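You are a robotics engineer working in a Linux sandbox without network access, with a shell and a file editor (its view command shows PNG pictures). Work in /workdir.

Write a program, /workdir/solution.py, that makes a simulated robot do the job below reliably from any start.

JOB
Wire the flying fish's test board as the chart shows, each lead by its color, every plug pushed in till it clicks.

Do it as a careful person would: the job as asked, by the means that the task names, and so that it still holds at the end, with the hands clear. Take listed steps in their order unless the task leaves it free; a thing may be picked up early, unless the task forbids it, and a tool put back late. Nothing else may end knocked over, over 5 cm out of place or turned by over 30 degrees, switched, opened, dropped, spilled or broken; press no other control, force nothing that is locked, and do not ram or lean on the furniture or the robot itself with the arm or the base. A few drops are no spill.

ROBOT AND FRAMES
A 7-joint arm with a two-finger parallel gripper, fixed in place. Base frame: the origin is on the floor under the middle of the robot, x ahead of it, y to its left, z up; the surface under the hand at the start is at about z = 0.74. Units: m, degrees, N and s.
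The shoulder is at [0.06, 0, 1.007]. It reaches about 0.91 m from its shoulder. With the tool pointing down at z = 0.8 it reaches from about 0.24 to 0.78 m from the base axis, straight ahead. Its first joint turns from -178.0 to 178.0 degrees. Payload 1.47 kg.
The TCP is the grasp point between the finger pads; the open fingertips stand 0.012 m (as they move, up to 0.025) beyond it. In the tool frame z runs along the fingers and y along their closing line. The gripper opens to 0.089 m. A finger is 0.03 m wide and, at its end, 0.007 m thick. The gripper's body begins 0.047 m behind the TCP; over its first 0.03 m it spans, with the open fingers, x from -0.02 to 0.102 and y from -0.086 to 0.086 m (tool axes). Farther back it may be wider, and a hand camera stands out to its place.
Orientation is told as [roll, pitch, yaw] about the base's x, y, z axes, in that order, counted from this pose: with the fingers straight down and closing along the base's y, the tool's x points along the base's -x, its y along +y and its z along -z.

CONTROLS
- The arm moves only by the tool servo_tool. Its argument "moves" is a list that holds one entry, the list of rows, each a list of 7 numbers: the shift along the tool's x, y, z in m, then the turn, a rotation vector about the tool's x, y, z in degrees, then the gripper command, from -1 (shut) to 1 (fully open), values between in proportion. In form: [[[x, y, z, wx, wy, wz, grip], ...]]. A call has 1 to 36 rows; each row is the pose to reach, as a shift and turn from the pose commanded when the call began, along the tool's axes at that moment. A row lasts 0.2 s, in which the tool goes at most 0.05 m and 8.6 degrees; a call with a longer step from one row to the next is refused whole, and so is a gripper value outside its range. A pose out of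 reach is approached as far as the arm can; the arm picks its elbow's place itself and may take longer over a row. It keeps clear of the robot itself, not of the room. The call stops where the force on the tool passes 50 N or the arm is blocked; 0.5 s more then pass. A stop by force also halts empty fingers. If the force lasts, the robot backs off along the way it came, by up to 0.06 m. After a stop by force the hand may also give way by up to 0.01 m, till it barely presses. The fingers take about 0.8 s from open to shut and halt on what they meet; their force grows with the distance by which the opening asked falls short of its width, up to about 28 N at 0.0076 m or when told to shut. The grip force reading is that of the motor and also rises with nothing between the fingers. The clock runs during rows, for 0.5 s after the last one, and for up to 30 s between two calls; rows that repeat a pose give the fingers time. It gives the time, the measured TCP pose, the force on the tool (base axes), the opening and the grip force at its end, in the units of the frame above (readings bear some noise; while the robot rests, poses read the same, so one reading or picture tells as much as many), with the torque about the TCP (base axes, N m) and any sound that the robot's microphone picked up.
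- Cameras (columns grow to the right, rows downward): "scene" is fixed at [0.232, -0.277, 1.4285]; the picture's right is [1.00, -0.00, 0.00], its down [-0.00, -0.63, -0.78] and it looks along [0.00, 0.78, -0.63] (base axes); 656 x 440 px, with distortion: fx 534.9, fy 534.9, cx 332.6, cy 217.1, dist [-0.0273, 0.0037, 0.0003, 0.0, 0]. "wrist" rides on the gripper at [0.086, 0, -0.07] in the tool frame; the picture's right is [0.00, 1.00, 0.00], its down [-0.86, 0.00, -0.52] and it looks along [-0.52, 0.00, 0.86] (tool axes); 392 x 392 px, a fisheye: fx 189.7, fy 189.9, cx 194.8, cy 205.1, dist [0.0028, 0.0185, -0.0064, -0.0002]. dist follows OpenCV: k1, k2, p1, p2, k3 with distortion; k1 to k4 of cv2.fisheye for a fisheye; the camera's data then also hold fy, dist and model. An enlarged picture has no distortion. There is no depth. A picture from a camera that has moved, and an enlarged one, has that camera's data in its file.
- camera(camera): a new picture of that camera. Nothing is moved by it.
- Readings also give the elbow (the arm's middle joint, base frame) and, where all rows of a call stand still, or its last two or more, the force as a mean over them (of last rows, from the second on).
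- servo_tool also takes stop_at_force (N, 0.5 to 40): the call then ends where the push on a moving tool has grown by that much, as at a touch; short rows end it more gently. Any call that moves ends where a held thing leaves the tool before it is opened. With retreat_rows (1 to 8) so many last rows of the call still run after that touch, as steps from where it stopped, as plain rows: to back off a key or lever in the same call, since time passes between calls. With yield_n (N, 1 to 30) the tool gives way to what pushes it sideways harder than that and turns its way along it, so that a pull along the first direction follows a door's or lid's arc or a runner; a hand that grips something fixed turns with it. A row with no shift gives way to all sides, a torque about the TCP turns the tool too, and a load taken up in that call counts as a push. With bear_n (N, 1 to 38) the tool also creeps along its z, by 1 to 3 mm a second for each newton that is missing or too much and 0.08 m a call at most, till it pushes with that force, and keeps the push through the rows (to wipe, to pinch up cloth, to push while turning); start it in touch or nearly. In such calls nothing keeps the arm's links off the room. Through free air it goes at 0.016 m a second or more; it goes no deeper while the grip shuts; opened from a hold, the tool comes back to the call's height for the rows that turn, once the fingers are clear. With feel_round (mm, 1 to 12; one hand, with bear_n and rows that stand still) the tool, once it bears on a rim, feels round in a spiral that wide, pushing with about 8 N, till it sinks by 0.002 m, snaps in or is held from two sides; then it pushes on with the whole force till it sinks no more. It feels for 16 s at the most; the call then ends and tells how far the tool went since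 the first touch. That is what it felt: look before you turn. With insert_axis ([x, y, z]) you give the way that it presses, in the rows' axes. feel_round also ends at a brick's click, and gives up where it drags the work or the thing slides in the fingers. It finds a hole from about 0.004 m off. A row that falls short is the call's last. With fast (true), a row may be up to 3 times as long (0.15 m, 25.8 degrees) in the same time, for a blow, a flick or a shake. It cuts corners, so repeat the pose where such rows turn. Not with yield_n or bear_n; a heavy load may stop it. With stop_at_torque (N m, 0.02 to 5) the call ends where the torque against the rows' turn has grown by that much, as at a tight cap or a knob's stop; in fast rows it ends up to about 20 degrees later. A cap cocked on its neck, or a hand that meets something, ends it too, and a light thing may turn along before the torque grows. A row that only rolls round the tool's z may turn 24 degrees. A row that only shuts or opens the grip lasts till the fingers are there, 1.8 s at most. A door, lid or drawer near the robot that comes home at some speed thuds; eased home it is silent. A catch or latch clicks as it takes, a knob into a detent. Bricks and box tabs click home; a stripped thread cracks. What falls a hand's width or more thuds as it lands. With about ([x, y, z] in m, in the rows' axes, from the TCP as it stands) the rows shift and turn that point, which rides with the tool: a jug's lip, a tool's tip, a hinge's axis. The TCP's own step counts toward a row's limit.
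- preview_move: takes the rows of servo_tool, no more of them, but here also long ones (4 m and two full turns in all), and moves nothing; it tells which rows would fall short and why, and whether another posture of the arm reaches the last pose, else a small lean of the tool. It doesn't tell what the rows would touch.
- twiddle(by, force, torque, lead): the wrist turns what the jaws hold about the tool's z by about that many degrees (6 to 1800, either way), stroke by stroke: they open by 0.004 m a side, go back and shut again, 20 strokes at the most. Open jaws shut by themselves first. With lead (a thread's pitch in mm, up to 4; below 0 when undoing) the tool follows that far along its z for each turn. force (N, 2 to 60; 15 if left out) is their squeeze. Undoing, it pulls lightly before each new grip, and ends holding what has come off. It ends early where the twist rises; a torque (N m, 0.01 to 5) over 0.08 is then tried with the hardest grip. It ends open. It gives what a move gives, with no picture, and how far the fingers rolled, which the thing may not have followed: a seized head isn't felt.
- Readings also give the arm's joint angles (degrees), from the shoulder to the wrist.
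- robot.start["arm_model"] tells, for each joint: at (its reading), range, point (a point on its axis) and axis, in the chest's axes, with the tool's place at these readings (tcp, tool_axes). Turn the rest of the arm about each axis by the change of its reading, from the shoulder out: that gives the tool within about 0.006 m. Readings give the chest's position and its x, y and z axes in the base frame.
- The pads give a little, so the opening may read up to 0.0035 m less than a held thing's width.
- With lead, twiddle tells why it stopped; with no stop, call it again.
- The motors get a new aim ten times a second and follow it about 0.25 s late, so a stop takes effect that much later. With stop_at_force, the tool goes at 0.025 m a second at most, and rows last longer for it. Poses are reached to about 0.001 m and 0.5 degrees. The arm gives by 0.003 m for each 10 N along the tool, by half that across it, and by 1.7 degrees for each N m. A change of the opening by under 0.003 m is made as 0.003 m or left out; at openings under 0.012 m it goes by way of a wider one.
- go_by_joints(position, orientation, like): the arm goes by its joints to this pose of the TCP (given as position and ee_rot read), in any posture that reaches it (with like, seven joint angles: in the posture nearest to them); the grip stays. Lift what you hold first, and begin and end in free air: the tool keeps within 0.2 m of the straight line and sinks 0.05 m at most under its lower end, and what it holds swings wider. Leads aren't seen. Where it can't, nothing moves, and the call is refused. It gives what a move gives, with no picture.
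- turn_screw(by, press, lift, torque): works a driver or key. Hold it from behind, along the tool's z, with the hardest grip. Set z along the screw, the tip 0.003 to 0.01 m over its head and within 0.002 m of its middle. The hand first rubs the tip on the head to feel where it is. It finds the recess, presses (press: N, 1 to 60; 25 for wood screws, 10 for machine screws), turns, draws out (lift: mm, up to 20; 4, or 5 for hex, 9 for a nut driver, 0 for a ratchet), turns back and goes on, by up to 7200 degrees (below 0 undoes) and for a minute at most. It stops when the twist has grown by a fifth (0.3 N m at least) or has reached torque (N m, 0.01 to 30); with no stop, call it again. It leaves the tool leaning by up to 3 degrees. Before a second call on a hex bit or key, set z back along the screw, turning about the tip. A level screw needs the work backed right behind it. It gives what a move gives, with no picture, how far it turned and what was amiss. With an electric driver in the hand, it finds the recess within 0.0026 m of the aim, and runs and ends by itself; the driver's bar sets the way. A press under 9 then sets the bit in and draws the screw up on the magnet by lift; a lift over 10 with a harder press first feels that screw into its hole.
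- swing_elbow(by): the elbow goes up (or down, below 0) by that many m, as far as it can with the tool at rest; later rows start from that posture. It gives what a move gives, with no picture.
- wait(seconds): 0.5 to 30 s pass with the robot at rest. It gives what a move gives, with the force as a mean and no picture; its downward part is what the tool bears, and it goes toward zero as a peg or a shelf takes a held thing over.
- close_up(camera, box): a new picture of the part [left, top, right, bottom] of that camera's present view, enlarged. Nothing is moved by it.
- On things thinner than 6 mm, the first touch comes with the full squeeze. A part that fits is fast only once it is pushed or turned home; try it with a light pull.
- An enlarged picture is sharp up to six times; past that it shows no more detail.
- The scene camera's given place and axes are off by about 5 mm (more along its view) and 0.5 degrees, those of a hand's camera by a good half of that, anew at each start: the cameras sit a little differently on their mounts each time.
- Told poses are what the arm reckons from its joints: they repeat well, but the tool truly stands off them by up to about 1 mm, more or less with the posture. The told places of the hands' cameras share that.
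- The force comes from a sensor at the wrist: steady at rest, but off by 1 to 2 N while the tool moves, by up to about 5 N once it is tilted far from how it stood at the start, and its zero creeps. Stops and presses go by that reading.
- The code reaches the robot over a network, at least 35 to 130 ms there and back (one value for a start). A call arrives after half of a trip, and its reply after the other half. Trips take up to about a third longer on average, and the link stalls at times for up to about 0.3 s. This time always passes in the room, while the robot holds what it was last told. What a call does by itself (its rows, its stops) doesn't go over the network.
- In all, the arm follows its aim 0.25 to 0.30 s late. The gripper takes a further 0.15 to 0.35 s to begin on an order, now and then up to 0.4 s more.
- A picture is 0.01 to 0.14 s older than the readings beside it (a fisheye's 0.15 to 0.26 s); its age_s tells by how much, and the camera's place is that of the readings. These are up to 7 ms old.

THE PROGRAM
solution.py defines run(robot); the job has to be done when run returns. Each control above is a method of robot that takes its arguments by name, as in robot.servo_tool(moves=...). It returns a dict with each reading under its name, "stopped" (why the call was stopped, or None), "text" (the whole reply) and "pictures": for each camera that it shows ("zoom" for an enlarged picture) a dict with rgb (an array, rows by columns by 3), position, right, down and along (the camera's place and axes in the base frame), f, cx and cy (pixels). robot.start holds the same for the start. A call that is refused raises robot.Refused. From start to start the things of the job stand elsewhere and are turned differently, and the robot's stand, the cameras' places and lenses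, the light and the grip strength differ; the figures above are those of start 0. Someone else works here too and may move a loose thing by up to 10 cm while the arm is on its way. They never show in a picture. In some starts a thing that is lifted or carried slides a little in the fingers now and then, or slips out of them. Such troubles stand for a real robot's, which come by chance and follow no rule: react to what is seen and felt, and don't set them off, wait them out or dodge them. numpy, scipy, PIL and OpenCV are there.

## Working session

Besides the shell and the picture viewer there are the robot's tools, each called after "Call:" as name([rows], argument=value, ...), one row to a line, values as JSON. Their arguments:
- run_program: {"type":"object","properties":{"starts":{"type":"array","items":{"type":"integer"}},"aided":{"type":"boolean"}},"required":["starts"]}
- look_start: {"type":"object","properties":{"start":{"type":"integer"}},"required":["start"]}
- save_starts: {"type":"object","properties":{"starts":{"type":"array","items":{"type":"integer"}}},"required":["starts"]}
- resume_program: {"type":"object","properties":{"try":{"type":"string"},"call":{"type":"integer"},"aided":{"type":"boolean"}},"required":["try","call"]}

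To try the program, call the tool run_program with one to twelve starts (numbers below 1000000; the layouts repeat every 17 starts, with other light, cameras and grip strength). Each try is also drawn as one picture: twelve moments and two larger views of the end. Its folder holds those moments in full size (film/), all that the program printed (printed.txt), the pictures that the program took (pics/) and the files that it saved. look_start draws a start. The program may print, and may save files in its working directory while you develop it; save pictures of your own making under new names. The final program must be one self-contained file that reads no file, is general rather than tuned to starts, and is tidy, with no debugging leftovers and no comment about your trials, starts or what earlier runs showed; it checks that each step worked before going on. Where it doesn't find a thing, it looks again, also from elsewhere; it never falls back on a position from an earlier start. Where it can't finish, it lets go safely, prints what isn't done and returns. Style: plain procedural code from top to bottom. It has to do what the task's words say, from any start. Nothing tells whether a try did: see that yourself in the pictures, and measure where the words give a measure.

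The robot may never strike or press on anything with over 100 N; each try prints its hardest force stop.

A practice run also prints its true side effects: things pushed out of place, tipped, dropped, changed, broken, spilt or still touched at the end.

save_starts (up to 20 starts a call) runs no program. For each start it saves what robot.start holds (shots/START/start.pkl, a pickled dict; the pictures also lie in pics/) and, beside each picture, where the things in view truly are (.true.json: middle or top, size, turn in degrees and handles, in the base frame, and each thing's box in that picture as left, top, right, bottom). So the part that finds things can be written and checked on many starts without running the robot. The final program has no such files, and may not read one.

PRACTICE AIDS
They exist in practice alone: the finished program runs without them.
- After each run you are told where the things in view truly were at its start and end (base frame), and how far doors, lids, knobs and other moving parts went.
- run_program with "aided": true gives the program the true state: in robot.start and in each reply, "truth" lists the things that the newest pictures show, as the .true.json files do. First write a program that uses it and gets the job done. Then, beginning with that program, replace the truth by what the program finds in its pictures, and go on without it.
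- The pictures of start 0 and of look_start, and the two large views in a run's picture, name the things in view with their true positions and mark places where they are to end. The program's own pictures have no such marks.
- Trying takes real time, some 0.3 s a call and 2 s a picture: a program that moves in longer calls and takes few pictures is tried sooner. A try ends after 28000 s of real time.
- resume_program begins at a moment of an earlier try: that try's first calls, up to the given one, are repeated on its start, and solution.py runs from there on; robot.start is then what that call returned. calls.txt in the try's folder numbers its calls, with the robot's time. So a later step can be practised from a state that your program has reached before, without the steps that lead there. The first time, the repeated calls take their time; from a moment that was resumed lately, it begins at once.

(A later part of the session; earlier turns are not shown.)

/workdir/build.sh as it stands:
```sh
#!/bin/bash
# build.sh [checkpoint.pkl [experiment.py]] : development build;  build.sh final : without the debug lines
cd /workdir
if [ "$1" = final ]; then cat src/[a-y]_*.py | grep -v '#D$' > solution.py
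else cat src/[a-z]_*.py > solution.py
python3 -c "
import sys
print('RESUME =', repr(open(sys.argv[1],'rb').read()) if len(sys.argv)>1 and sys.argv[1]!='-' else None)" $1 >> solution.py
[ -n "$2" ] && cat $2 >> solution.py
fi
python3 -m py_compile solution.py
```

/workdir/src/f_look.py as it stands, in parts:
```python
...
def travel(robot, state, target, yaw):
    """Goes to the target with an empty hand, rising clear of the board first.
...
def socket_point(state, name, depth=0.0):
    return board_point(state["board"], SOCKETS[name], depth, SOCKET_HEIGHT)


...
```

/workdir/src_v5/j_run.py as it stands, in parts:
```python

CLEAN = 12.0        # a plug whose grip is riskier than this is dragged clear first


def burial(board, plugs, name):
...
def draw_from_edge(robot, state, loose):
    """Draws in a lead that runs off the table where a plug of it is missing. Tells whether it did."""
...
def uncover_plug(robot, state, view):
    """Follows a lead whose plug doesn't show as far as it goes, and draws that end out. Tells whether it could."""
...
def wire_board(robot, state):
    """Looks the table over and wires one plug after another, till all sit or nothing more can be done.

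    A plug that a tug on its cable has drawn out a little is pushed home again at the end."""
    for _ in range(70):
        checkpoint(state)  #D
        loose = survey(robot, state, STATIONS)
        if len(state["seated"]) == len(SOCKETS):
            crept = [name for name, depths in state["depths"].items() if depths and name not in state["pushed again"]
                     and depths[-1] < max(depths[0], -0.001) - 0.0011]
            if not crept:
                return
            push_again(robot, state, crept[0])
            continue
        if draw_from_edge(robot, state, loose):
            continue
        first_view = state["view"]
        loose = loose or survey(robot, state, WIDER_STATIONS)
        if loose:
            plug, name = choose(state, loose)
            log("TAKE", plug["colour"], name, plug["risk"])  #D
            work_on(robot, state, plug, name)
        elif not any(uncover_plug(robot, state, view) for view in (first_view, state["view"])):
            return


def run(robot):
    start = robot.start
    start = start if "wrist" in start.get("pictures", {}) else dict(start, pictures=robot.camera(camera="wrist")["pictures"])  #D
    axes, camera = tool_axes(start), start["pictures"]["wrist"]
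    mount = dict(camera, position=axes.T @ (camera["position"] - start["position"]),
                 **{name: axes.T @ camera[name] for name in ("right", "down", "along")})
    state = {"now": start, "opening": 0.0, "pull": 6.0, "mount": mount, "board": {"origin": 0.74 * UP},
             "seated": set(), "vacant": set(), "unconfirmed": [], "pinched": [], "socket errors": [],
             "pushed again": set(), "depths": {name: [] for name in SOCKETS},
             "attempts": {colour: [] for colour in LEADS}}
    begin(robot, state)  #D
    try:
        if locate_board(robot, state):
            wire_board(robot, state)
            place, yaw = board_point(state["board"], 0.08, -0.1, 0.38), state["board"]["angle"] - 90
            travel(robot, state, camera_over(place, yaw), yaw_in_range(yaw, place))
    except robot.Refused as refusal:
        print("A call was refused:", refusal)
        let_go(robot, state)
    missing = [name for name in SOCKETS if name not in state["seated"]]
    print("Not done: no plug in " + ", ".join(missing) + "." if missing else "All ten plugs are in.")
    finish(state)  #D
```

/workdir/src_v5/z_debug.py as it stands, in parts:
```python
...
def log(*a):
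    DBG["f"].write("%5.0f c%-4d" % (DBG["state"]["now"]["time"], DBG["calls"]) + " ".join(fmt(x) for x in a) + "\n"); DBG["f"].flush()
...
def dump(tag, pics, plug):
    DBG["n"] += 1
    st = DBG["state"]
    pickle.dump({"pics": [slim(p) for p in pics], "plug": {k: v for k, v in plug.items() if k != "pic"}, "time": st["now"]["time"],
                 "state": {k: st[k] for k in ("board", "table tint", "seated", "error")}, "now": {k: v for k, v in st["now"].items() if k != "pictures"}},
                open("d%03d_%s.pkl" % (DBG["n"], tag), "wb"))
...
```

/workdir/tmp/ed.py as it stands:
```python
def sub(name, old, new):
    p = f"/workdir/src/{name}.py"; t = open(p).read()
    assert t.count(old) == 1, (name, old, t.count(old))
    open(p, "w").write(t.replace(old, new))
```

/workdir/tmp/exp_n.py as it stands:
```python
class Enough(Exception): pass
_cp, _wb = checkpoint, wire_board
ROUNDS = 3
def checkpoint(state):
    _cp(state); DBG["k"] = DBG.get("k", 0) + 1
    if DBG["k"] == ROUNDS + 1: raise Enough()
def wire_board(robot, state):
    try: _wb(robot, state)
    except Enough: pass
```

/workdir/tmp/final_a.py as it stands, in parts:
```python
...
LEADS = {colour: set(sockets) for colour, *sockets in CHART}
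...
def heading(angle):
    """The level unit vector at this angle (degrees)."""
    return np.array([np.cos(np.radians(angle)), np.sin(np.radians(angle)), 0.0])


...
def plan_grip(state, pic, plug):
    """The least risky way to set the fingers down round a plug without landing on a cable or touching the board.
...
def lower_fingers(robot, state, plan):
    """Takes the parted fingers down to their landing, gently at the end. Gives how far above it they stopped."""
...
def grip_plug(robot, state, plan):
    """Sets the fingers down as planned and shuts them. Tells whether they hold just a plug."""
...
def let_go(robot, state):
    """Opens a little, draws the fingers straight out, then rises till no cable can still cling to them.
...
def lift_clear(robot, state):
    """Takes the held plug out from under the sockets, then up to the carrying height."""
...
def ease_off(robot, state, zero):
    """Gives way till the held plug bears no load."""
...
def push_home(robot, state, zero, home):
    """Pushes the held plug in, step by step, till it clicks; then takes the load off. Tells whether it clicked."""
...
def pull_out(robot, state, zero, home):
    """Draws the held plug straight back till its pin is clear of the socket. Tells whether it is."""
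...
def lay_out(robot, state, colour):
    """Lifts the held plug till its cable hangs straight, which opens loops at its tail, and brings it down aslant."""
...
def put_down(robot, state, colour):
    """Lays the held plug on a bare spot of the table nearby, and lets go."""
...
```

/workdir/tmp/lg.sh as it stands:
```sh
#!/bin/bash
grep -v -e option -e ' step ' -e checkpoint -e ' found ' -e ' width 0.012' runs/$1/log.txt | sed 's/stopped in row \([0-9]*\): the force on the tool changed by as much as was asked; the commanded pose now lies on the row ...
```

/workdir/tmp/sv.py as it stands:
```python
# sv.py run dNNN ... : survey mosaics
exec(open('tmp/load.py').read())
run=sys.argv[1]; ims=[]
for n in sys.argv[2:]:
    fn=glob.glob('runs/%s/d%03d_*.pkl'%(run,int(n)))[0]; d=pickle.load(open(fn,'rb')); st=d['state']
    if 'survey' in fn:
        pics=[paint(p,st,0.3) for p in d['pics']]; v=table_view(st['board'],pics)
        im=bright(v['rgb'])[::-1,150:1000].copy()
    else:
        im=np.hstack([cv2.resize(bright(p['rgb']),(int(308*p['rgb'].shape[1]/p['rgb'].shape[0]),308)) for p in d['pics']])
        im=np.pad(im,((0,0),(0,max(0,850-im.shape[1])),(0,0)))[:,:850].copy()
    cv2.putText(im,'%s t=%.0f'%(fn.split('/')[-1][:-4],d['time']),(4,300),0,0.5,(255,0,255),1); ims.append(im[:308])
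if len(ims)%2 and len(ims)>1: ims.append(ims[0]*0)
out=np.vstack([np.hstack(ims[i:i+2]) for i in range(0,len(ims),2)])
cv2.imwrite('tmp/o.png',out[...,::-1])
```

Call:
resume_program(try="033_start123", call=506, aided=true)

```text
start 123: the program ran to its end; ended at 961 s after 59 calls; force stops 0; side effects: none; picture: runs/035_start123/film.png
truly, at the start (base frame, m): red lead middle [0.221, 0.491, 0.743]; red plug middle [0.306, 0.422, 0.746], turned -103.0 degrees; red plug middle [0.318, 0.474, 0.746], turned -103.0 degrees; black lead middle [0.341, 0.445, 0.743]; black plug middle [0.25, 0.503, 0.746], turned 39.0 degrees; black plug middle [0.292, 0.537, 0.746], turned 39.0 degrees; yellow lead middle [0.643, 0.238, 0.743]; yellow plug middle [0.543, 0.274, 0.746], turned 55.0 degrees; yellow plug middle [0.574, 0.319, 0.746], turned 55.0 degrees; blue lead middle [0.366, 0.38, 0.753]; blue plug middle [0.348, 0.351, 0.746], turned -167.0 degrees; blue plug middle [0.4, 0.364, 0.746], turned -167.0 degrees; green lead middle [0.612, 0.312, 0.743]; green plug middle [0.657, 0.222, 0.746], turned -147.0 degrees; green plug middle [0.703, 0.251, 0.746], turned -147.0 degrees
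truly, at the end (base frame, m): red lead middle [0.277, 0.564, 0.757]; red plug middle [0.386, 0.592, 0.774], turned -45.0 degrees; red plug middle [0.333, 0.644, 0.774], turned -45.0 degrees; black lead middle [0.38, 0.458, 0.755]; black plug middle [0.415, 0.563, 0.774], turned -45.0 degrees; black plug middle [0.471, 0.507, 0.774], turned -45.0 degrees; yellow lead middle [0.525, 0.337, 0.756]; yellow plug middle [0.5, 0.478, 0.774], turned -44.0 degrees; yellow plug middle [0.665, 0.312, 0.774], turned -46.0 degrees; blue lead middle [0.575, 0.35, 0.756]; blue plug middle [0.613, 0.365, 0.774], turned -46.0 degrees; blue plug middle [0.59, 0.366, 0.746], turned -41.0 degrees; green lead middle [0.585, 0.282, 0.758]; green plug middle [0.718, 0.259, 0.774], turned -45.0 degrees; green plug middle [0.555, 0.422, 0.774], turned -46.0 degrees
Not done: no plug in RECEIVER 2.
failed attempts 0 drags 7
```

```bash
cd /workdir; cat runs/035_start123/log.txt | cut -c1-200; ls runs/035_start123/*.pkl; python3 tmp/sv.py 035_start123 1 2 3 4
```

```text
  857 c492 checkpoint
  864 c498    found blue [1.278 0.864]
  864 c498    option blue RECEIVER 2 [0.1780 -0.0254] score 1.278 risk 35.0 cost 12.5
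  864 c498 TAKE blue RECEIVER 2 35.0
  870 c502    fit blue [0.1719 -0.0110 0.0059] [0.3704 0.929 0.0101] score 1.384 filled 1.000 [0.4141 0.2841] err [-0.0005 -0.0002 -0.0009] tilt 90
  870 c502    plan None
  870 c502    drag blue [0.1634 -0.0425] to [0.0300 -0.1800] {opening:0.0120, length:0.0480} 82
  878 c507    down [-0.0005 0.0001 0.0089] True [0.6000 -0.1000 0.3000] -0.0001
  890 c511 checkpoint
  898 c517    found blue [1.299 0.839]
  898 c517    option blue RECEIVER 2 [0.1811 -0.0273] score 1.299 risk 35.0 cost 20.7
  898 c517 TAKE blue RECEIVER 2 35.0
  904 c521    fit blue [0.1776 -0.0128 0.0058] [0.5355 0.844 0.0173] score 1.382 filled 1.000 [0.3773 0.2416] err [-0.0009 0.0001 -0.0010] tilt 91
  904 c521    plan None
  904 c521    drag blue [0.1628 -0.0447] to [0.0300 -0.1800] {opening:0.0120, length:0.0480} 69
  913 c526    down [-0.0001 0.0002 0.0053] True [0.5000 -0.3000 0.2000] 0.0005
  925 c530 checkpoint
  932 c536    found blue [1.250 0.818]
  932 c536    option blue RECEIVER 2 [0.1839 -0.0291] score 1.250 risk 35.0 cost 28.9
  932 c536 TAKE blue RECEIVER 2 35.0
  938 c540    fit blue [0.1820 -0.0141 0.0063] [0.6267 0.779 -0.0083] score 1.316 filled 1.000 [0.4179 0.2316] err [-0.0002 0.0006 -0.0002] tilt 91
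  938 c540    plan None
  938 c540    drag blue [0.1632 -0.0416] to [0.0300 -0.1800] {opening:0.0120, length:0.0520} 83
  947 c545    down [0.0004 0.0009 0.0054] True [0.5000 -0.4000 0.3000] -0.0001
  959 c549 checkpoint
  961 c550 checkpoint
runs/035_start123/cp492.pkl
runs/035_start123/cp511.pkl
runs/035_start123/cp530.pkl
runs/035_start123/cp549.pkl
runs/035_start123/cp550.pkl
runs/035_start123/d001_survey.pkl
runs/035_start123/d002_inspect.pkl
runs/035_start123/d003_survey.pkl
runs/035_start123/d004_inspect.pkl
runs/035_start123/d005_survey.pkl
runs/035_start123/d006_inspect.pkl
```

View /workdir/tmp/o.png

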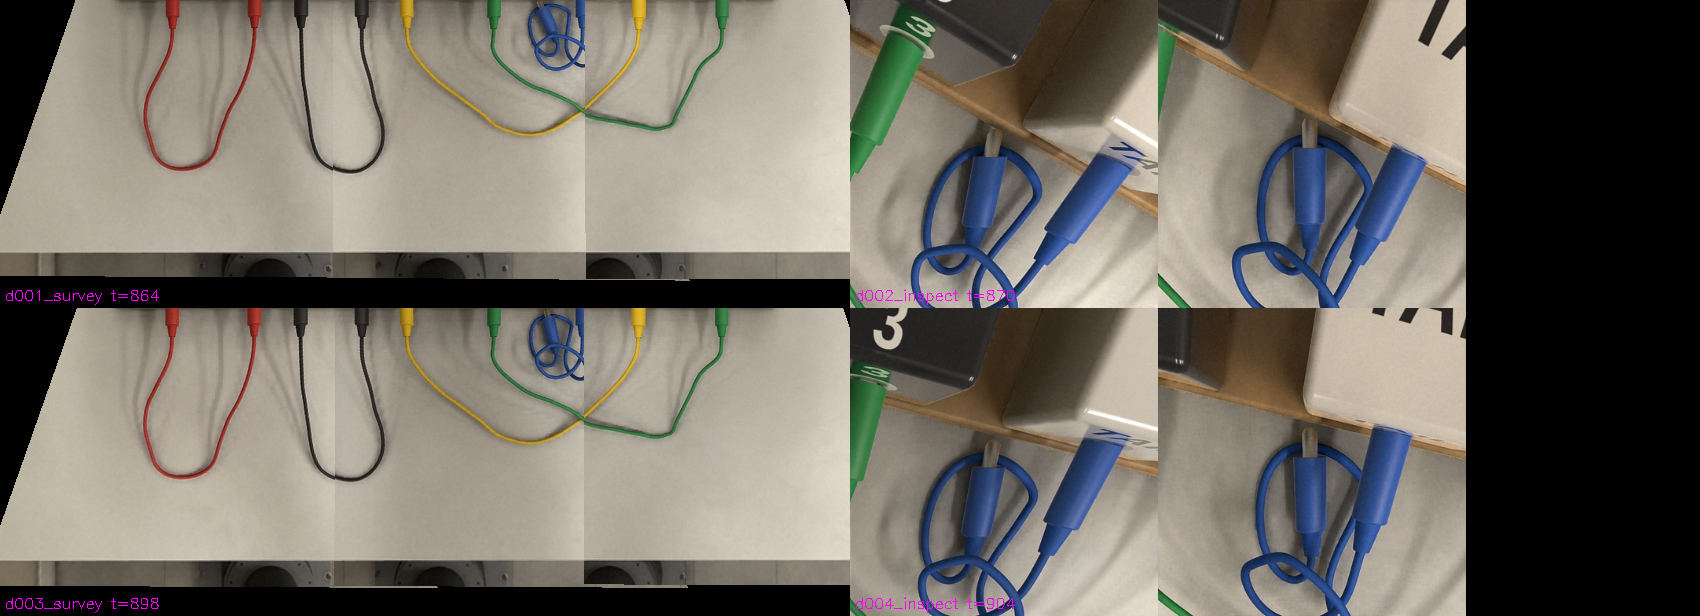

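```bash
cd /workdir && cp -r src src_v5_keep 2>/dev/null; cat tmp/ed.py; sed -n 60,135p src/j_run.py; sed -n 82,112p src/i_drag.py
```

```text
def sub(name, old, new):
    p = f"/workdir/src/{name}.py"; t = open(p).read()
    assert t.count(old) == 1, (name, old, t.count(old))
    open(p, "w").write(t.replace(old, new))
    return False


def work_on(robot, state, plug, name):
    """Looks closely at a plug, then wires it or drags it clear; where one way keeps failing, it takes the other."""
    attempts = state["attempts"][plug["colour"]]
    state["pull"] = min(6.0 + 3 * attempts.count("grip"), 15.0)
    found = inspect_plug(robot, state, plug)
    if found is None:
        state["unconfirmed"].append(plug["nose"])
        return
    state["unconfirmed"].clear()
    plug, plan = found[0], plan_grip(state, found[1], found[0])
    log("   plan", plan and dict({k: v for k, v in plan.items() if k in ("risk", "yaw", "lean", "opening", "flat")}, off=plug_frame(plug["axis"]) @ (plan["landing"] - plan["place"])))  #D
    bearable = CLEAN + 25 * (attempts.count("drag") // 2)
    if plan and ("socket" in plug or plan["risk"] <= bearable and attempts[-2:] != ["grip", "grip"]):
        attempts.append("grip")
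        if wire_plug(robot, state, plug, plan, name):
            state["seated"].add(name)
            state["vacant"].clear()
            attempts.clear()
        else: log("   FAILED"); state["failed"].append(plug["nose"])  #D
    else:
        attempts.append("drag")
        backward = np.degrees(np.arctan2(-plug["axis"][1], -plug["axis"][0]))
        course = trace_cable(state["view"], plug["colour"], plug["nose"] - 0.03 * plug["axis"], [backward], 0.003)
        drag_lead(robot, state, plug["colour"], course)


def push_again(robot, state, name):
    """Grips a seated plug where it sits and pushes it in as far as it goes."""
    colour, inward = next(colour for colour in LEADS if name in LEADS[colour]), heading(state["board"]["angle"] + 90)
    plug = {"colour": colour, "nose": socket_point(state, name, -0.002), "axis": inward, "socket": name}
    plan = plan_grip(dict(state, seated=state["seated"] - {name}), state["view"], plug)
    log("PUSH AGAIN", name, state["depths"][name], plan)  #D
    state["pushed again"].add(name)
    if plan:
        zero = np.array(travel(robot, state, plan["landing"], plan["yaw"])["ft_force"])
        if grip_plug(robot, state, plan) and not push_home(robot, state, zero, plan["place"] + 0.002 * inward):
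            ease_off(robot, state, zero)
        let_go(robot, state)


def draw_from_edge(robot, state, loose):
    """Draws in a lead that runs off the table where a plug of it is missing. Tells whether it did."""
    view = state["view"]
    for colour, sockets in LEADS.items():
        missing = len(sockets - state["seated"]) - sum(plug["colour"] == colour for plug in loose)
        at_edge = cv2.blur(view["maps"][colour], (3, 3)) * (view["margin"] < 0.005)
        if missing > 0 and at_edge.max() > 0.6 and len(state["attempts"][colour]) < 5:
            crossing = view["grid"].reshape(-1, 3)[at_edge.argmax()]
            course = trace_cable(view, colour, crossing, np.arange(0, 360, 20), 0.003)
            log("   EDGE", colour, len(course))  #D
            if drag_lead(robot, state, colour, course, min(CABLE_LENGTH + 0.12 - TRACE_STEP * len(course), 0.25), True):
                state["attempts"][colour].append("drag")
                return True
    return False


def uncover_plug(robot, state, view):
    """Follows a lead whose plug doesn't show as far as it goes, and draws that end out. Tells whether it could."""
    board, state["view"] = state["board"], view
    for colour in sorted(LEADS, key=lambda colour: len(state["attempts"][colour])):
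        seated = list(LEADS[colour] & state["seated"])
        if len(seated) == 1:
            course = trace_cable(view, colour, socket_point(state, seated[0], -0.04), [board["angle"] - 90], 0.014)
            unseen = CABLE_LENGTH - TRACE_STEP * len(course)
        elif not seated:
            thickest = view["grid"].reshape(-1, 3)[cv2.blur(view["maps"][colour], (9, 9)).argmax()]
            course, unseen = trace_cable(view, colour, thickest, np.arange(0, 360, 20), 0.003), 0.03
        if len(seated) < 2 and drag_lead(robot, state, colour, course[::-1], np.clip(unseen, 0.0, 0.1)):
            state["attempts"][colour].append("drag")
            state["unconfirmed"].clear()
            return True
    return False



def drag_lead(robot, state, colour, course, unseen=0.0, hanging=False):
    """Pinches a cable and draws the plug at the start of its course (or so much farther on) out into the open.

    One that hangs over the table's edge is lifted above it on the way. Tells whether there was a place to pinch."""
    plan = plan_pinch(state, colour, course)
    if plan is None:
        log("   no pinch", len(course))  #D
        return False
    goal, landing = drag_goal(state, colour, course[0], plan, plan["length"] + min(unseen, 0.1)), plan["landing"]
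    log("   drag", colour, board_coords(state["board"], landing)[:2], "to", board_coords(state["board"], goal)[:2], {k: plan[k] for k in ("opening", "length")}, len(course))  #D
    state["pinched"].append(landing)
    travel(robot, state, landing, plan["yaw"])
    if lower_fingers(robot, state, plan) < 0.005 and set_opening(robot, state, 0.0)["grip_width"] < 0.006:
        log("   pinched", state["now"]["grip_width"])  #D
        goal, onward = np.append(goal[:2], landing[2]), goal - course[0]
        turn = np.degrees(np.arctan2(np.cross(plan["along"], onward)[2], plan["along"] @ onward))
        yaw = np.clip(plan["yaw"] + np.clip(turn, -70, 70), bearing(goal) - 345, bearing(goal) - 15)
        for part, high in ((0.0, 0.012), (0.5, plan["length"] + unseen if hanging else 0.035), (1.0, 0.02)):
            place = landing + part * (goal - landing) + high * UP
            if not haul(robot, state, place, plan["yaw"] + part * (yaw - plan["yaw"])) and not hanging:
                break
        low = np.append(state["now"]["position"][:2], landing[2] + 0.004)
        move(robot, state, low, wrist_yaw(state["now"]), speed=0.025, stop_at_force=3.0)
    let_go(robot, state)
    return True
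```

```bash
cd /workdir && rm -rf src_v5_keep && diff -r src src_v5 && python3 - <<'EOF'
exec(open('tmp/ed.py').read())
sub("i_drag", "if lower_fingers(robot, state, plan) < 0.005 and", "if lower_fingers(robot, state, plan) < 0.01 and")
old = open('src/j_run.py').read()
a, b = old.index("def push_again"), old.index("def draw_from_edge")
new = '''def grip_seated(robot, state, name):
    """Grips a plug where it sits in its socket. Gives the force's zero and the TCP's place with it home, or None."""
    colour, inward = next(colour for colour in LEADS if name in LEADS[colour]), heading(state["board"]["angle"] + 90)
    plug = {"colour": colour, "nose": socket_point(state, name, -0.002), "axis": inward, "socket": name}
    plan = plan_grip(dict(state, seated=state["seated"] - {name}), state["view"], plug)
    if plan is None:
        return None
    zero = np.array(travel(robot, state, plan["landing"], plan["yaw"])["ft_force"])
    if grip_plug(robot, state, plan):
        return zero, plan["place"] + 0.002 * inward
    let_go(robot, state)
    return None


def push_again(robot, state, name):
    """Pushes a seated plug in as far as it goes."""
    log("PUSH AGAIN", name, state["depths"][name])  #D
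    state["pushed again"].add(name)
    grip = grip_seated(robot, state, name)
    if grip:
        if not push_home(robot, state, *grip):
            ease_off(robot, state, grip[0])
        let_go(robot, state)


def start_over(robot, state, patience):
    """Unplugs a half-wired lead whose other plug has defied so many attempts, and lays the whole lead out afresh.

    Tells whether there was such a lead."""
    for colour, sockets in LEADS.items():
        seated, attempts = sockets & state["seated"], state["attempts"][colour]
        if len(seated) == 1 and len(attempts) >= patience and state["started over"].count(colour) < 3:
            log("START OVER", colour, seated)  #D
            state["started over"].append(colour)
            attempts.clear()
            grip = grip_seated(robot, state, *seated)
            if grip:
                if pull_out(robot, state, *grip) and lift_clear(robot, state):
                    state["seated"] -= seated
                    lay_out(robot, state, colour)
                put_down(robot, state, colour)
            return True
    return False


'''
open('src/j_run.py','w').write(old[:a] + new + old[b:])
sub("j_run", "        if draw_from_edge(robot, state, loose):", "        if start_over(robot, state, PATIENCE) or draw_from_edge(robot, state, loose):")
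sub("j_run", """        elif not any(uncover_plug(robot, state, view) for view in (first_view, state["view"])):
            return""", """        elif not (any(uncover_plug(robot, state, view) for view in (first_view, state["view"]))
                  or start_over(robot, state, 0)):
            return""")
sub("j_run", '''"pushed again": set(), "depths"''', '''"pushed again": set(), "started over": [], "depths"''')
sub("j_run", "is dragged clear first\n", "is dragged clear first\nPATIENCE = 8        # attempts at a lead's second plug, before the first is pulled out again\n")
EOF
python3 - <<'EOF'
import pickle
d=pickle.load(open('/workdir/runs/034_start123/cp491.pkl','rb')); d['attempts']['blue']=['drag']*8
pickle.dump(d,open('/workdir/tmp/cp_stuck.pkl','wb'))
EOF
sed -i 's/^ROUNDS = .*/ROUNDS = 14/' tmp/exp_n.py; ./build.sh tmp/cp_stuck.pkl tmp/exp_n.py
```

```text
(no output)
```

Call:
resume_program(try="033_start123", call=506, aided=true)

```text
start 123: the program ran to its end; ended at 1149 s after 149 calls; force stops 0; side effects: none; picture: runs/036_start123/film.png
truly, at the start (base frame, m): red lead middle [0.221, 0.491, 0.743]; red plug middle [0.306, 0.422, 0.746], turned -103.0 degrees; red plug middle [0.318, 0.474, 0.746], turned -103.0 degrees; black lead middle [0.341, 0.445, 0.743]; black plug middle [0.25, 0.503, 0.746], turned 39.0 degrees; black plug middle [0.292, 0.537, 0.746], turned 39.0 degrees; yellow lead middle [0.643, 0.238, 0.743]; yellow plug middle [0.543, 0.274, 0.746], turned 55.0 degrees; yellow plug middle [0.574, 0.319, 0.746], turned 55.0 degrees; blue lead middle [0.366, 0.38, 0.753]; blue plug middle [0.348, 0.351, 0.746], turned -167.0 degrees; blue plug middle [0.4, 0.364, 0.746], turned -167.0 degrees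; green lead middle [0.612, 0.312, 0.743]; green plug middle [0.657, 0.222, 0.746], turned -147.0 degrees; green plug middle [0.703, 0.251, 0.746], turned -147.0 degrees
truly, at the end (base frame, m): red lead middle [0.277, 0.564, 0.757]; red plug middle [0.386, 0.592, 0.774], turned -45.0 degrees; red plug middle [0.333, 0.644, 0.774], turned -45.0 degrees; black lead middle [0.38, 0.458, 0.755]; black plug middle [0.415, 0.563, 0.774], turned -45.0 degrees; black plug middle [0.471, 0.507, 0.774], turned -45.0 degrees; yellow lead middle [0.526, 0.348, 0.762]; yellow plug middle [0.499, 0.478, 0.774], turned -45.0 degrees; yellow plug middle [0.664, 0.312, 0.774], turned -47.0 degrees; blue lead middle [0.502, 0.352, 0.76]; blue plug middle [0.528, 0.45, 0.774], turned -46.0 degrees; blue plug middle [0.613, 0.365, 0.774], turned 135.0 degrees; green lead middle [0.57, 0.315, 0.758]; green plug middle [0.718, 0.26, 0.774], turned -48.0 degrees; green plug middle [0.555, 0.422, 0.774], turned -48.0 degrees
All ten plugs are in.
failed attempts 0 drags 5
```

```bash
cd /workdir; cat runs/036_start123/log.txt | grep -v option | awk '/START OVER/{n=0} {if($0~/ step /){n++; if(n>22) next} print}' | cut -c1-170; python3 tmp/sv.py 036_start123 1 2 5 8
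```

```text
  857 c492 checkpoint
  864 c498    found blue [1.277 0.855]
  864 c498 START OVER blue {'TAIL'}
  876 c503    down [0.0005 -0.0006 -0.0004] False [0.4000 -0.3000 -0.2000] 0.0000
  877 c504    width 0.0125 [0.3000 -0.4000 0.0000]
  878 c505       step -3.0 [200.7 -23.2 52.1] [1.477 9.1 0.3000] None
  878 c506       step -3.0 [200.7 -25.5 52.1] [1.121 10.9 0.0000] None
  878 c507    HEARD pop
  879 c507       step -3.0 [201.7 -32.5 52.7] [-0.0703 -0.4950 0.0000] pop
  880 c508       step -3.0 [201.4 -35.4 52.6] [0.1418 -0.4241 0.2000] None
  905 c515    lay out [0.2016 -0.1198 0.4306] [0.6000 0.0000 -0.6000] [0.4520 -0.1500 0.0450]
  926 c518    put down at [0.4520 -0.1500 0.0060]
  942 c525 checkpoint
  951 c531    found blue [1.420 1.180 0.861 0.849]
  951 c531 TAKE blue RECEIVER 2 0.0000
  959 c535    fit blue [0.4731 -0.1503 0.0066] [0.6712 -0.732 -0.1150] score 1.426 filled 1.000 [0.5156 0.2956] err [-0.0015 0.0000 -0.0006] tilt 83
  959 c535    plan {risk:0.0000, yaw:-227.5, lean:[0 -6.6 0.0000], opening:0.0220, flat:True, off:[0.0000 0.0000 0.0000]}
  966 c539    down [-0.0006 0.0003 0.0009] True [0.3000 0.0000 -0.3000] 0.0000
  968 c540    width 0.0125 [0.4000 0.2000 -0.5000]
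  987 c544    in hand [22.3 -0.0378 19.5] tip -0.5445 filled 1.000 edges 0.5490 gap 2.1 err [-0.0008 0.0005 -0.0011] tilt 90
  992 c547       step 2.0 [80.1 -33.6 53.6] [0.0706 0.0708 0.1000] None
  992 c548       step 2.0 [80.6 -31.9 53.1] [0.848 0.2836 -1.600] None
  993 c549       step 2.0 [80.5 -30.1 52.8] [0.1438 -2.5 0.5000] None
  994 c550       step 2.0 [80.5 -29.2 53.1] [-0.0671 -3.9 -0.3000] None
  995 c551       step 2.0 [80.5 -28.0 53.2] [0.0772 -7.0 0.700] None
  996 c552       step 2.0 [80.8 -27.2 53.1] [0.0083 -9.1 1.500] None
  996 c553       step 2.0 [80.8 -26.3 53.3] [0.1521 -11.6 2.6] None
  997 c554       step 2.0 [80.5 -23.9 53.1] [-0.4142 -10.9 1.100] None
  998 c555       step 2.0 [80.6 -22.3 53.3] [0.0809 -11.1 0.4000] snap
  999 c556       step -4.0 [80.7 -22.4 53.1] [0.2844 -1.697 -5.1] None
 1000 c557       step -0.6787 [80.7 -22.5 53.0] [0.0008 -0.849 -3.9] None
 1000 c558       step -0.3394 [80.7 -22.5 53.0] [-0.0693 -1.485 -1.000] None
 1000 c558    CLICK RECEIVER 2 [0.6463 -0.2672 -0.4860]
 1013 c562 checkpoint
 1020 c568    found blue [1.322 0.903 0.837]
 1020 c568 TAKE blue TAIL 35.0
 1028 c572    fit blue [0.2547 -0.1211 0.0076] [0.0959 -0.989 -0.1088] score 1.344 filled 1.000 [0.4451 0.3141] err [-0.0021 -0.0004 0.0003] tilt 82
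 1028 c572    plan {risk:103.8, yaw:-264.5, lean:[0 0.0000 0.0000], opening:0.0195, flat:True, off:[0.0119 0.0013 0.0013]}
 1028 c572    drag blue [0.1654 -0.1119] to [-0.0300 -0.1300] {opening:0.0120, length:0.0800} 57
 1041 c578    down [0.0003 0.0000 0.0011] True [0.700 -0.1000 -0.4000] -0.0001
 1042 c579    pinched 0.0020
 1053 c582    haul stopped stopped in row 10: the force on the tool changed by as much as was asked; the commanded pose now lies on the row's line, as far along as the to
 1054 c583    SHORT [0.0036 -0.0022 0.0001] -0.3088 [30.3 31.3 26.7 110.4 -20.0 43.0 -72.6]
 1062 c587    SHORT [-0.0043 0.0009 -0.0006] -0.2000 [29.5 27.4 28.8 110.2 -17.9 47.0 -73.4]
 1070 c589 checkpoint
 1078 c595    found blue [1.443 0.805]
 1078 c595 TAKE blue TAIL 2.6
 1088 c600    fit blue [0.1078 -0.1490 0.0057] [-0.4496 -0.892 -0.0400] score 1.422 filled 1.000 [0.4795 0.2735] err [-0.0018 -0.0004 -0.0014] tilt 90
 1088 c600    plan {risk:0.0000, yaw:-296.7, lean:[0 0.0000 0.0000], opening:0.0220, flat:True, off:[0.0000 0.0000 0.0000]}
 1095 c604    down [0.0008 0.0004 0.0010] True [0.5000 -0.1000 0.0000] -0.0000
 1096 c605    width 0.0133 [0.6000 -0.3000 -0.5000]
 1107 c609    in hand [23.6 -0.2944 18.9] tip 0.976 filled 1.000 edges 0.6219 gap 0.845 err [0.0002 0.0007 -0.0008] tilt 90
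 1112 c612       step 2.0 [200.3 -34.9 53.4] [-0.0706 -0.0708 0.0000] None
 1112 c613       step 2.0 [200.3 -32.6 53.6] [-0.1414 -0.0001 -0.1000] None
 1113 c614       step 2.0 [200.8 -31.5 53.3] [-0.4211 -3.4 2.3] None
 1114 c615       step 2.0 [200.6 -30.3 53.5] [-0.2069 -5.7 2.4] None
 1115 c616       step 2.0 [200.6 -29.3 53.6] [-0.2040 -8.8 2.4] None
 1116 c617       step 2.0 [200.7 -28.7 53.7] [-0.769 -10.0 2.2] None
 1125 c629    CLICK TAIL [0.3154 0.6152 0.4173]
 1138 c633 checkpoint
 1149 c640 checkpoint
```

View /workdir/tmp/o.png

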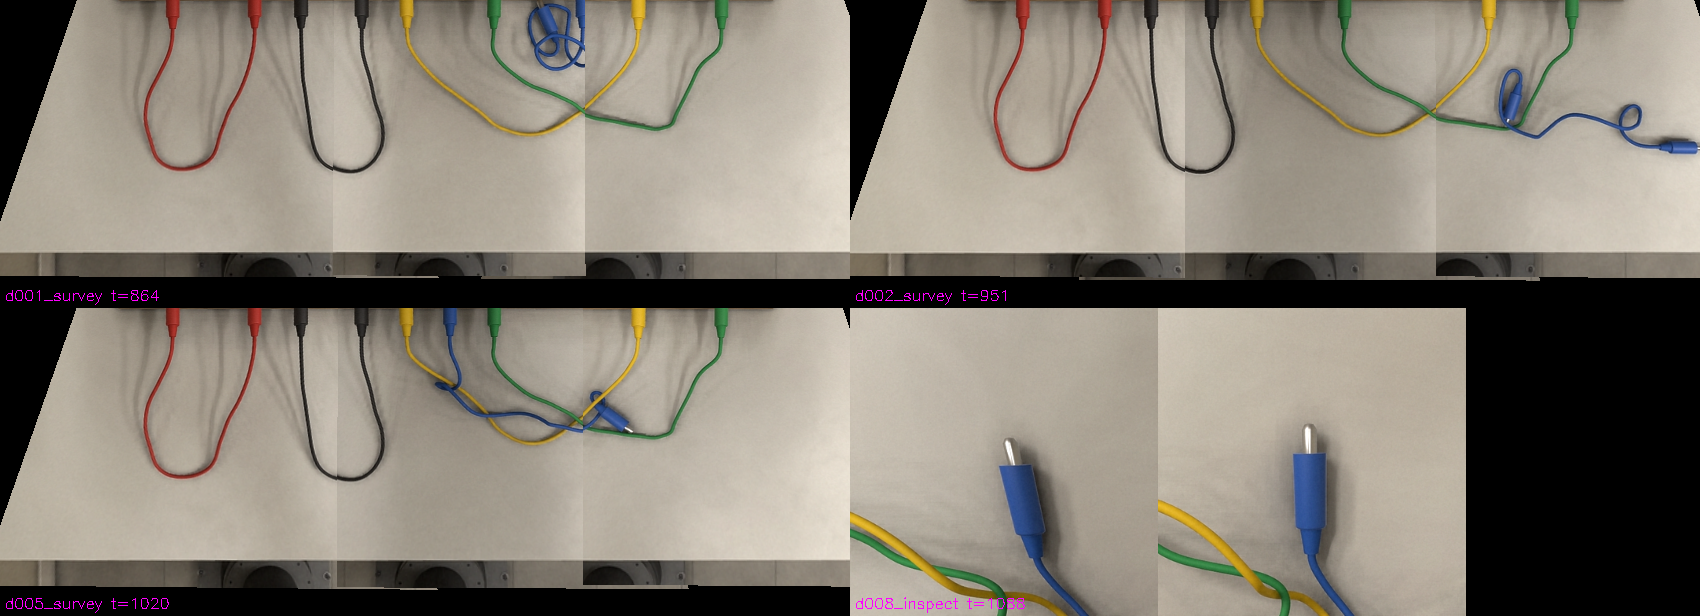

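```bash
cd /workdir && sed -i 's/^ROUNDS = .*/ROUNDS = 30/' tmp/exp_n.py; ./build.sh runs/034_start123/cp491.pkl tmp/exp_n.py
```

```text
(no output)
```

Call:
resume_program(try="033_start123", call=506, aided=true)

```text
start 123: the program ran to its end; ended at 1657 s after 449 calls; force stops 0; side effects: none; picture: runs/037_start123/film.png
truly, at the start (base frame, m): red lead middle [0.221, 0.491, 0.743]; red plug middle [0.306, 0.422, 0.746], turned -103.0 degrees; red plug middle [0.318, 0.474, 0.746], turned -103.0 degrees; black lead middle [0.341, 0.445, 0.743]; black plug middle [0.25, 0.503, 0.746], turned 39.0 degrees; black plug middle [0.292, 0.537, 0.746], turned 39.0 degrees; yellow lead middle [0.643, 0.238, 0.743]; yellow plug middle [0.543, 0.274, 0.746], turned 55.0 degrees; yellow plug middle [0.574, 0.319, 0.746], turned 55.0 degrees; blue lead middle [0.366, 0.38, 0.753]; blue plug middle [0.348, 0.351, 0.746], turned -167.0 degrees; blue plug middle [0.4, 0.364, 0.746], turned -167.0 degrees; green lead middle [0.612, 0.312, 0.743]; green plug middle [0.657, 0.222, 0.746], turned -147.0 degrees; green plug middle [0.703, 0.251, 0.746], turned -147.0 degrees
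truly, at the end (base frame, m): red lead middle [0.277, 0.564, 0.757]; red plug middle [0.386, 0.592, 0.774], turned -45.0 degrees; red plug middle [0.333, 0.644, 0.774], turned -45.0 degrees; black lead middle [0.38, 0.458, 0.755]; black plug middle [0.415, 0.563, 0.774], turned -45.0 degrees; black plug middle [0.471, 0.507, 0.774], turned -45.0 degrees; yellow lead middle [0.555, 0.333, 0.758]; yellow plug middle [0.499, 0.478, 0.774], turned -44.0 degrees; yellow plug middle [0.666, 0.312, 0.773], turned -45.0 degrees; blue lead middle [0.521, 0.366, 0.763]; blue plug middle [0.528, 0.45, 0.774], turned -45.0 degrees; blue plug middle [0.612, 0.365, 0.774], turned 135.0 degrees; green lead middle [0.574, 0.309, 0.763]; green plug middle [0.718, 0.259, 0.774], turned -47.0 degrees; green plug middle [0.554, 0.421, 0.774], turned -46.0 degrees
All ten plugs are in.
failed attempts 1 drags 14
```

```bash
cd /workdir; tmp/lg.sh 037_start123 130 | sed 's/score.*//; s/filled.*//'
```

```text
c498 TAKE blue RECEIVER 2 35.0
c502 fit blue [0.1718 -0.0113 0.0058] [0.3667 0.930 0.0071] [0.4045 0.2768] err [-0.0007 -0 -0.0009]
c502 plan None
c502 drag blue [0.1634 -0.0435] to [0.0300 -0.1800] {opening:0.0120, length:0.0480} 83
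c506 down [-0.0007 -0.0002 0.0091] True [0.4 -0.3 0] -0.0001
c507 pinched 0
c509 haul stopped TOUCH8 [1.100 -0.2 -0.2] 0 [0.0300 0.0010 -0.0068]
c510 haul stopped TOUCH2 [1.200 -0.3 -0.4] 0 [0.0277 0.0013 -0.0049]
c520 TAKE blue RECEIVER 2 35.0
c524 fit blue [0.1756 -0.0137 0.0048] [0.5176 0.856 0] [0.4155 0.2641] err [-0.0010 -0.0002 -0.0018] tilt 91
c524 plan None
c524 drag blue [0.1620 -0.0446] to [0.0300 -0.1800] {opening:0.0120, length:0.0480} 83
c529 down [0.0004 -0.0002 0.0072] True [0.2 -0.4 0] -0.0001
c530 pinched 0
c532 haul stopped TOUCH8 [3.0 0.6 -1.] 0 [0.0321 0.0011 -0.0048]
c533 haul stopped TOUCH2 [4.2 1. -0.800] 0 [0.0281 0.0011 -0.0030]
c534 haul stopped TOUCH2 [4.9 1.400 -1.400] 0 [0.0281 0.0012 -0.0006]
c537 haul stopped TOUCH5 [3.9 0.700 -2.3] 0.0200 [0.0013 -0.0002 -0.0110]
c538 haul stopped TOUCH3 [5.5 1.700 -4.0] 0.0200 [0.0010 -0.0008 -0.0046]
c540 CLING [1.400 -0.5 -2.4] [0.1160 -0.0925 0.0985]
c548 TAKE blue RECEIVER 2 35.0
c552 fit blue [0.1747 -0.0143 0.0063] [0.5382 0.843 0.0047] [0.4542 0.2728] err [-0.0009 0.0002 -0.0003] tilt 91
c552 plan None
c552 drag blue [0.1687 -0.0580] to [0.0400 -0.1800] {opening:0.0180, length:0.0320} 82
c556 swung [22.1 38.9 17.0 90.2 -13.5 53.1 -56.2] [-0.0111 0.0147 0.0051]
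c557 down [0.0006 0.0002 0.0109] True [0.2 0.1 0.2] -0.0003
c567 TAKE blue RECEIVER 2 35.0
c571 fit blue [0.1750 -0.0141 0.0061] [0.5369 0.844 0.0033] [0.4414 0.2142] err [-0.0008 -0.0001 -0.0006]
c571 plan None
c571 drag blue [0.1692 -0.0581] to [0.0400 -0.1800] {opening:0.0180, length:0.0320} 82
c575 swung [21.9 39.0 17.0 90.2 -13.3 53.0 -57.5] [-0.0110 0.0149 0.0041]
c576 down [0.0004 -0 0.0107] True [0.1 -0.5 1.300] -0.0003
c586 TAKE blue RECEIVER 2 35.0
c590 fit blue [0.1797 -0.0156 0.0055] [0.6538 0.757 -0.0129] [0.4726 0.2031] err [-0.0005 -0.0008 -0.0009]
c590 plan None
c590 drag blue [0.1618 -0.0435] to [0.3900 -0.1300] {opening:0.0120, length:0.0480} 81
c595 down [0.0003 0.0008 0.0055] True [0.800 -0.1 0.6] -0.0004
c596 pinched 0
c610 TAKE blue RECEIVER 2 35.0
c614 not seen
c620 TAKE blue RECEIVER 2 35.0
c624 not seen
c640 TAKE blue RECEIVER 2 35.0
c644 fit blue [0.2359 -0.0737 0.0055] [-0.4220 -0.902 -0.0956] 
c644 plan {risk:118.5, yaw:-295.1, lean:[0 0 0], opening:0.0170, flat:True, off:[0.0179 -0 0.0017]}
c644 drag blue [0.2542 -0.0666] to [0.3400 -0.1800] {opening:0.0120, length:0.0800} 59
c650 down [-0.0011 0.0001 0.0010] True [0.900 -0.5 -0.1] -0.0001
c651 pinched 0.0020
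c653 haul stopped TOUCH5 [2.2 2.4 -0.4] 0.0020 [0.0053 0.0404 -0.0109]
c654 haul stopped TOUCH2 [2.7 3.0 -0.6] 0.0020 [0.0051 0.0389 -0.0076]
c657 haul stopped TOUCH6 [1.600 2.4 -2.0] 0.0197 [-0.0004 0.0037 -0.0052]
c659 CLING [1.300 2.2 -4.0] [0.2648 -0.0881 0.0898]
c668 TAKE blue RECEIVER 2 35.0
c672 fit blue [0.2406 -0.0627 0.0056] [0.6944 0.6896 -0.2058] [0.4255 0.2778] err [-0.0004 0.0002 -0.0012] tilt 78
c672 plan None
c672 drag blue [0.2576 -0.0842] to [0.4100 -0.1] {opening:0.0120, length:0.0520} 65
c677 down [0.0011 0.0001 0.0080] True [1.100 -0.900 1.100] -0.0004
c678 pinched 0
c680 haul stopped TOUCH5 [0.800 1.500 -0.5] 0 [-0.0307 0.0421 -0.0133]
c681 haul stopped TOUCH2 [1.200 3.2 -0.800] 0 [-0.0279 0.0409 -0.0121]
c684 haul stopped TOUCH4 [1. 4.0 -1.200] 0.0200 [-0.0020 0.0028 -0.0241]
c685 haul stopped TOUCH4 [1.700 3.8 -2.2] 0.0200 [-0.0030 0.0057 -0.0081]
c686 haul stopped TOUCH3 [1.800 4.2 -2.6] 0.0200 [-0.0028 0.0066 -0.0040]
c688 CLING [0.3 0.700 -4.2] [0.2747 -0.0801 0.0805]
c689 SHORT [0.0019 -0.0053 0.0009] -0.3 [14.1 43.8 18.0 80.1 -15.2 58.5 2.4]
c698 TAKE blue RECEIVER 2 35.0
c702 fit blue [0.2254 -0.0318 0.0048] [0.5356 0.836 -0.1165] [0.3506 0.2278] err [-0.0005 -0.0002 -0.0022] tilt 82
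c702 plan {risk:132.5, yaw:-122.6, lean:[0 0 0], opening:0.0250, flat:True, off:[-0.0318 -0.0015 -0.0037]}
c702 drag blue [0.2265 -0.0745] to [0.0500 -0.0900] {opening:0.0180, length:0.1280} 44
c707 down [-0.0003 -0.0002 0.0081] True [1.100 -0.700 0.4] -0.0003
c708 pinched 0.0029
c710 haul stopped TOUCH8 [4.7 -0.6 -0.900] 0.0029 [0.0257 -0.0202 -0.0073]
c711 haul stopped TOUCH2 [4.8 -1. -1.] 0.0029 [0.0246 -0.0185 -0.0059]
c721 START OVER blue {'TAIL'}
c730 HEARD pop
c738 lay out [0.2014 -0.1199 0.4296] [1. -0.900 -0.6] [0.4510 -0.1500 0.0450]
c741 put down at [0.4510 -0.1500 0.0060]
c754 TAKE blue RECEIVER 2 0
c758 fit blue [0.4703 -0.1527 0.0072] [0.839 -0.5440 -0.0081] [0.5077 0.2963] err [-0.0013 0.0001 0.0007]
c758 plan {risk:0, yaw:-213.0, lean:[0 0 0], opening:0.0220, flat:True, off:[0 0 0]}
c767 swung [31.5 33.2 14.4 98.3 -10.1 49.7 5.1] [-0.0168 0.0179 0.0050]
c768 in hand [23.2 -0.1949 19.5] tip 0.5359 edges 0.5560 gap 0.2166 err [0.0003 -0.0001 -0.0005]
c784 CLICK RECEIVER 2 [0.4894 0.3951 -0.1338]
c794 TAKE blue TAIL 35.0
c798 fit blue [0.2087 -0.1150 0.0068] [0.6666 0.745 -0.0269] [0.4687 0.2713] err [-0.0008 0.0002 0.0005]
c798 plan {risk:0, yaw:-131.8, lean:[0 0 0], opening:0.0220, flat:True, off:[0 0 0]}
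c801 down [-0.0001 -0 0.0132] True [0.2 -1. 0.5] 0.0003
c804 FAILED
c810 TAKE blue TAIL 27.3
c814 fit blue [0.2075 -0.1175 0.0069] [0.934 0.3564 -0.0221] [0.4627 0.2772] err [-0.0010 0.0004 0.0006]
c814 plan {risk:13.6, yaw:-159.1, lean:[0 0 0], opening:0.0220, flat:True, off:[-0.0080 -0 -0.0002]}
c814 drag blue [0.1452 -0.1142] to [0.0600 -0.1600] {opening:0.0180, length:0.0680} 54
c819 down [-0.0003 -0 0.0010] True [0.700 -1.100 0.1] 0.0003
c820 pinched 0.0020
c822 haul stopped TOUCH4 [5.1 0.2 -0.800] 0.0020 [0.0291 -0.0066 -0.0089]
c823 haul stopped TOUCH3 [6.8 0.2 -1.300] 0.0020 [0.0282 -0.0052 -0.0029]
c824 haul stopped TOUCH2 [6.9 0.6 -1.700] 0.0020 [0.0282 -0.0046 0.0006]
c827 SHORT [-0.0009 0.0024 -0.0031] 0.1 [36.1 25.3 3.3 109.5 -2.1 45.5 89.0]
c829 CLING [4.2 3.1 -3.6] [0.1260 -0.1220 0.0895]
c837 TAKE blue TAIL 9.0
c841 fit blue [0.1687 -0.1147 0.0087] [0.830 0.5564 0.0436] [0.4103 0.2471] err [-0.0002 -0.0002 0.0015]
c841 plan {risk:22.2, yaw:-146.2, lean:[0 0 0], opening:0.0195, flat:True, off:[-0.0080 0.0012 0.0003]}
c841 drag blue [0.1925 -0.1505] to [0.2800 -0.1300] {opening:0.0180, length:0.0520} 72
c846 down [-0.0002 -0.0001 0.0010] True [0.5 -0.700 0] -0.0003
c847 pinched 0
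c860 TAKE blue TAIL 3.6
c864 fit blue [0.1284 -0.1251 0.0063] [-0.0259 1. -0.0131] [0.5527 0.3238] err [-0.0003 -0.0011 -0.0011]
c864 plan {risk:0, yaw:-88.5, lean:[0 0 0], opening:0.0220, flat:True, off:[0 0 0]}
c872 in hand [21.4 -0.3751 18.9] tip 0.862 edges 0.5608 gap 0.6524 err [-0.0001 0.0001 -0.0001]
c891 CLICK TAIL [0.2331 0.1467 0.6930]
c901 PUSH AGAIN POD [-0.0008 -0.0011 -0.0006 -0.0008 -0.0007 -0.0007 -0.0010 -0.0013 -0.0013 -0.0014 -0.0011 -0.0012 -0.0015 -0.00
```

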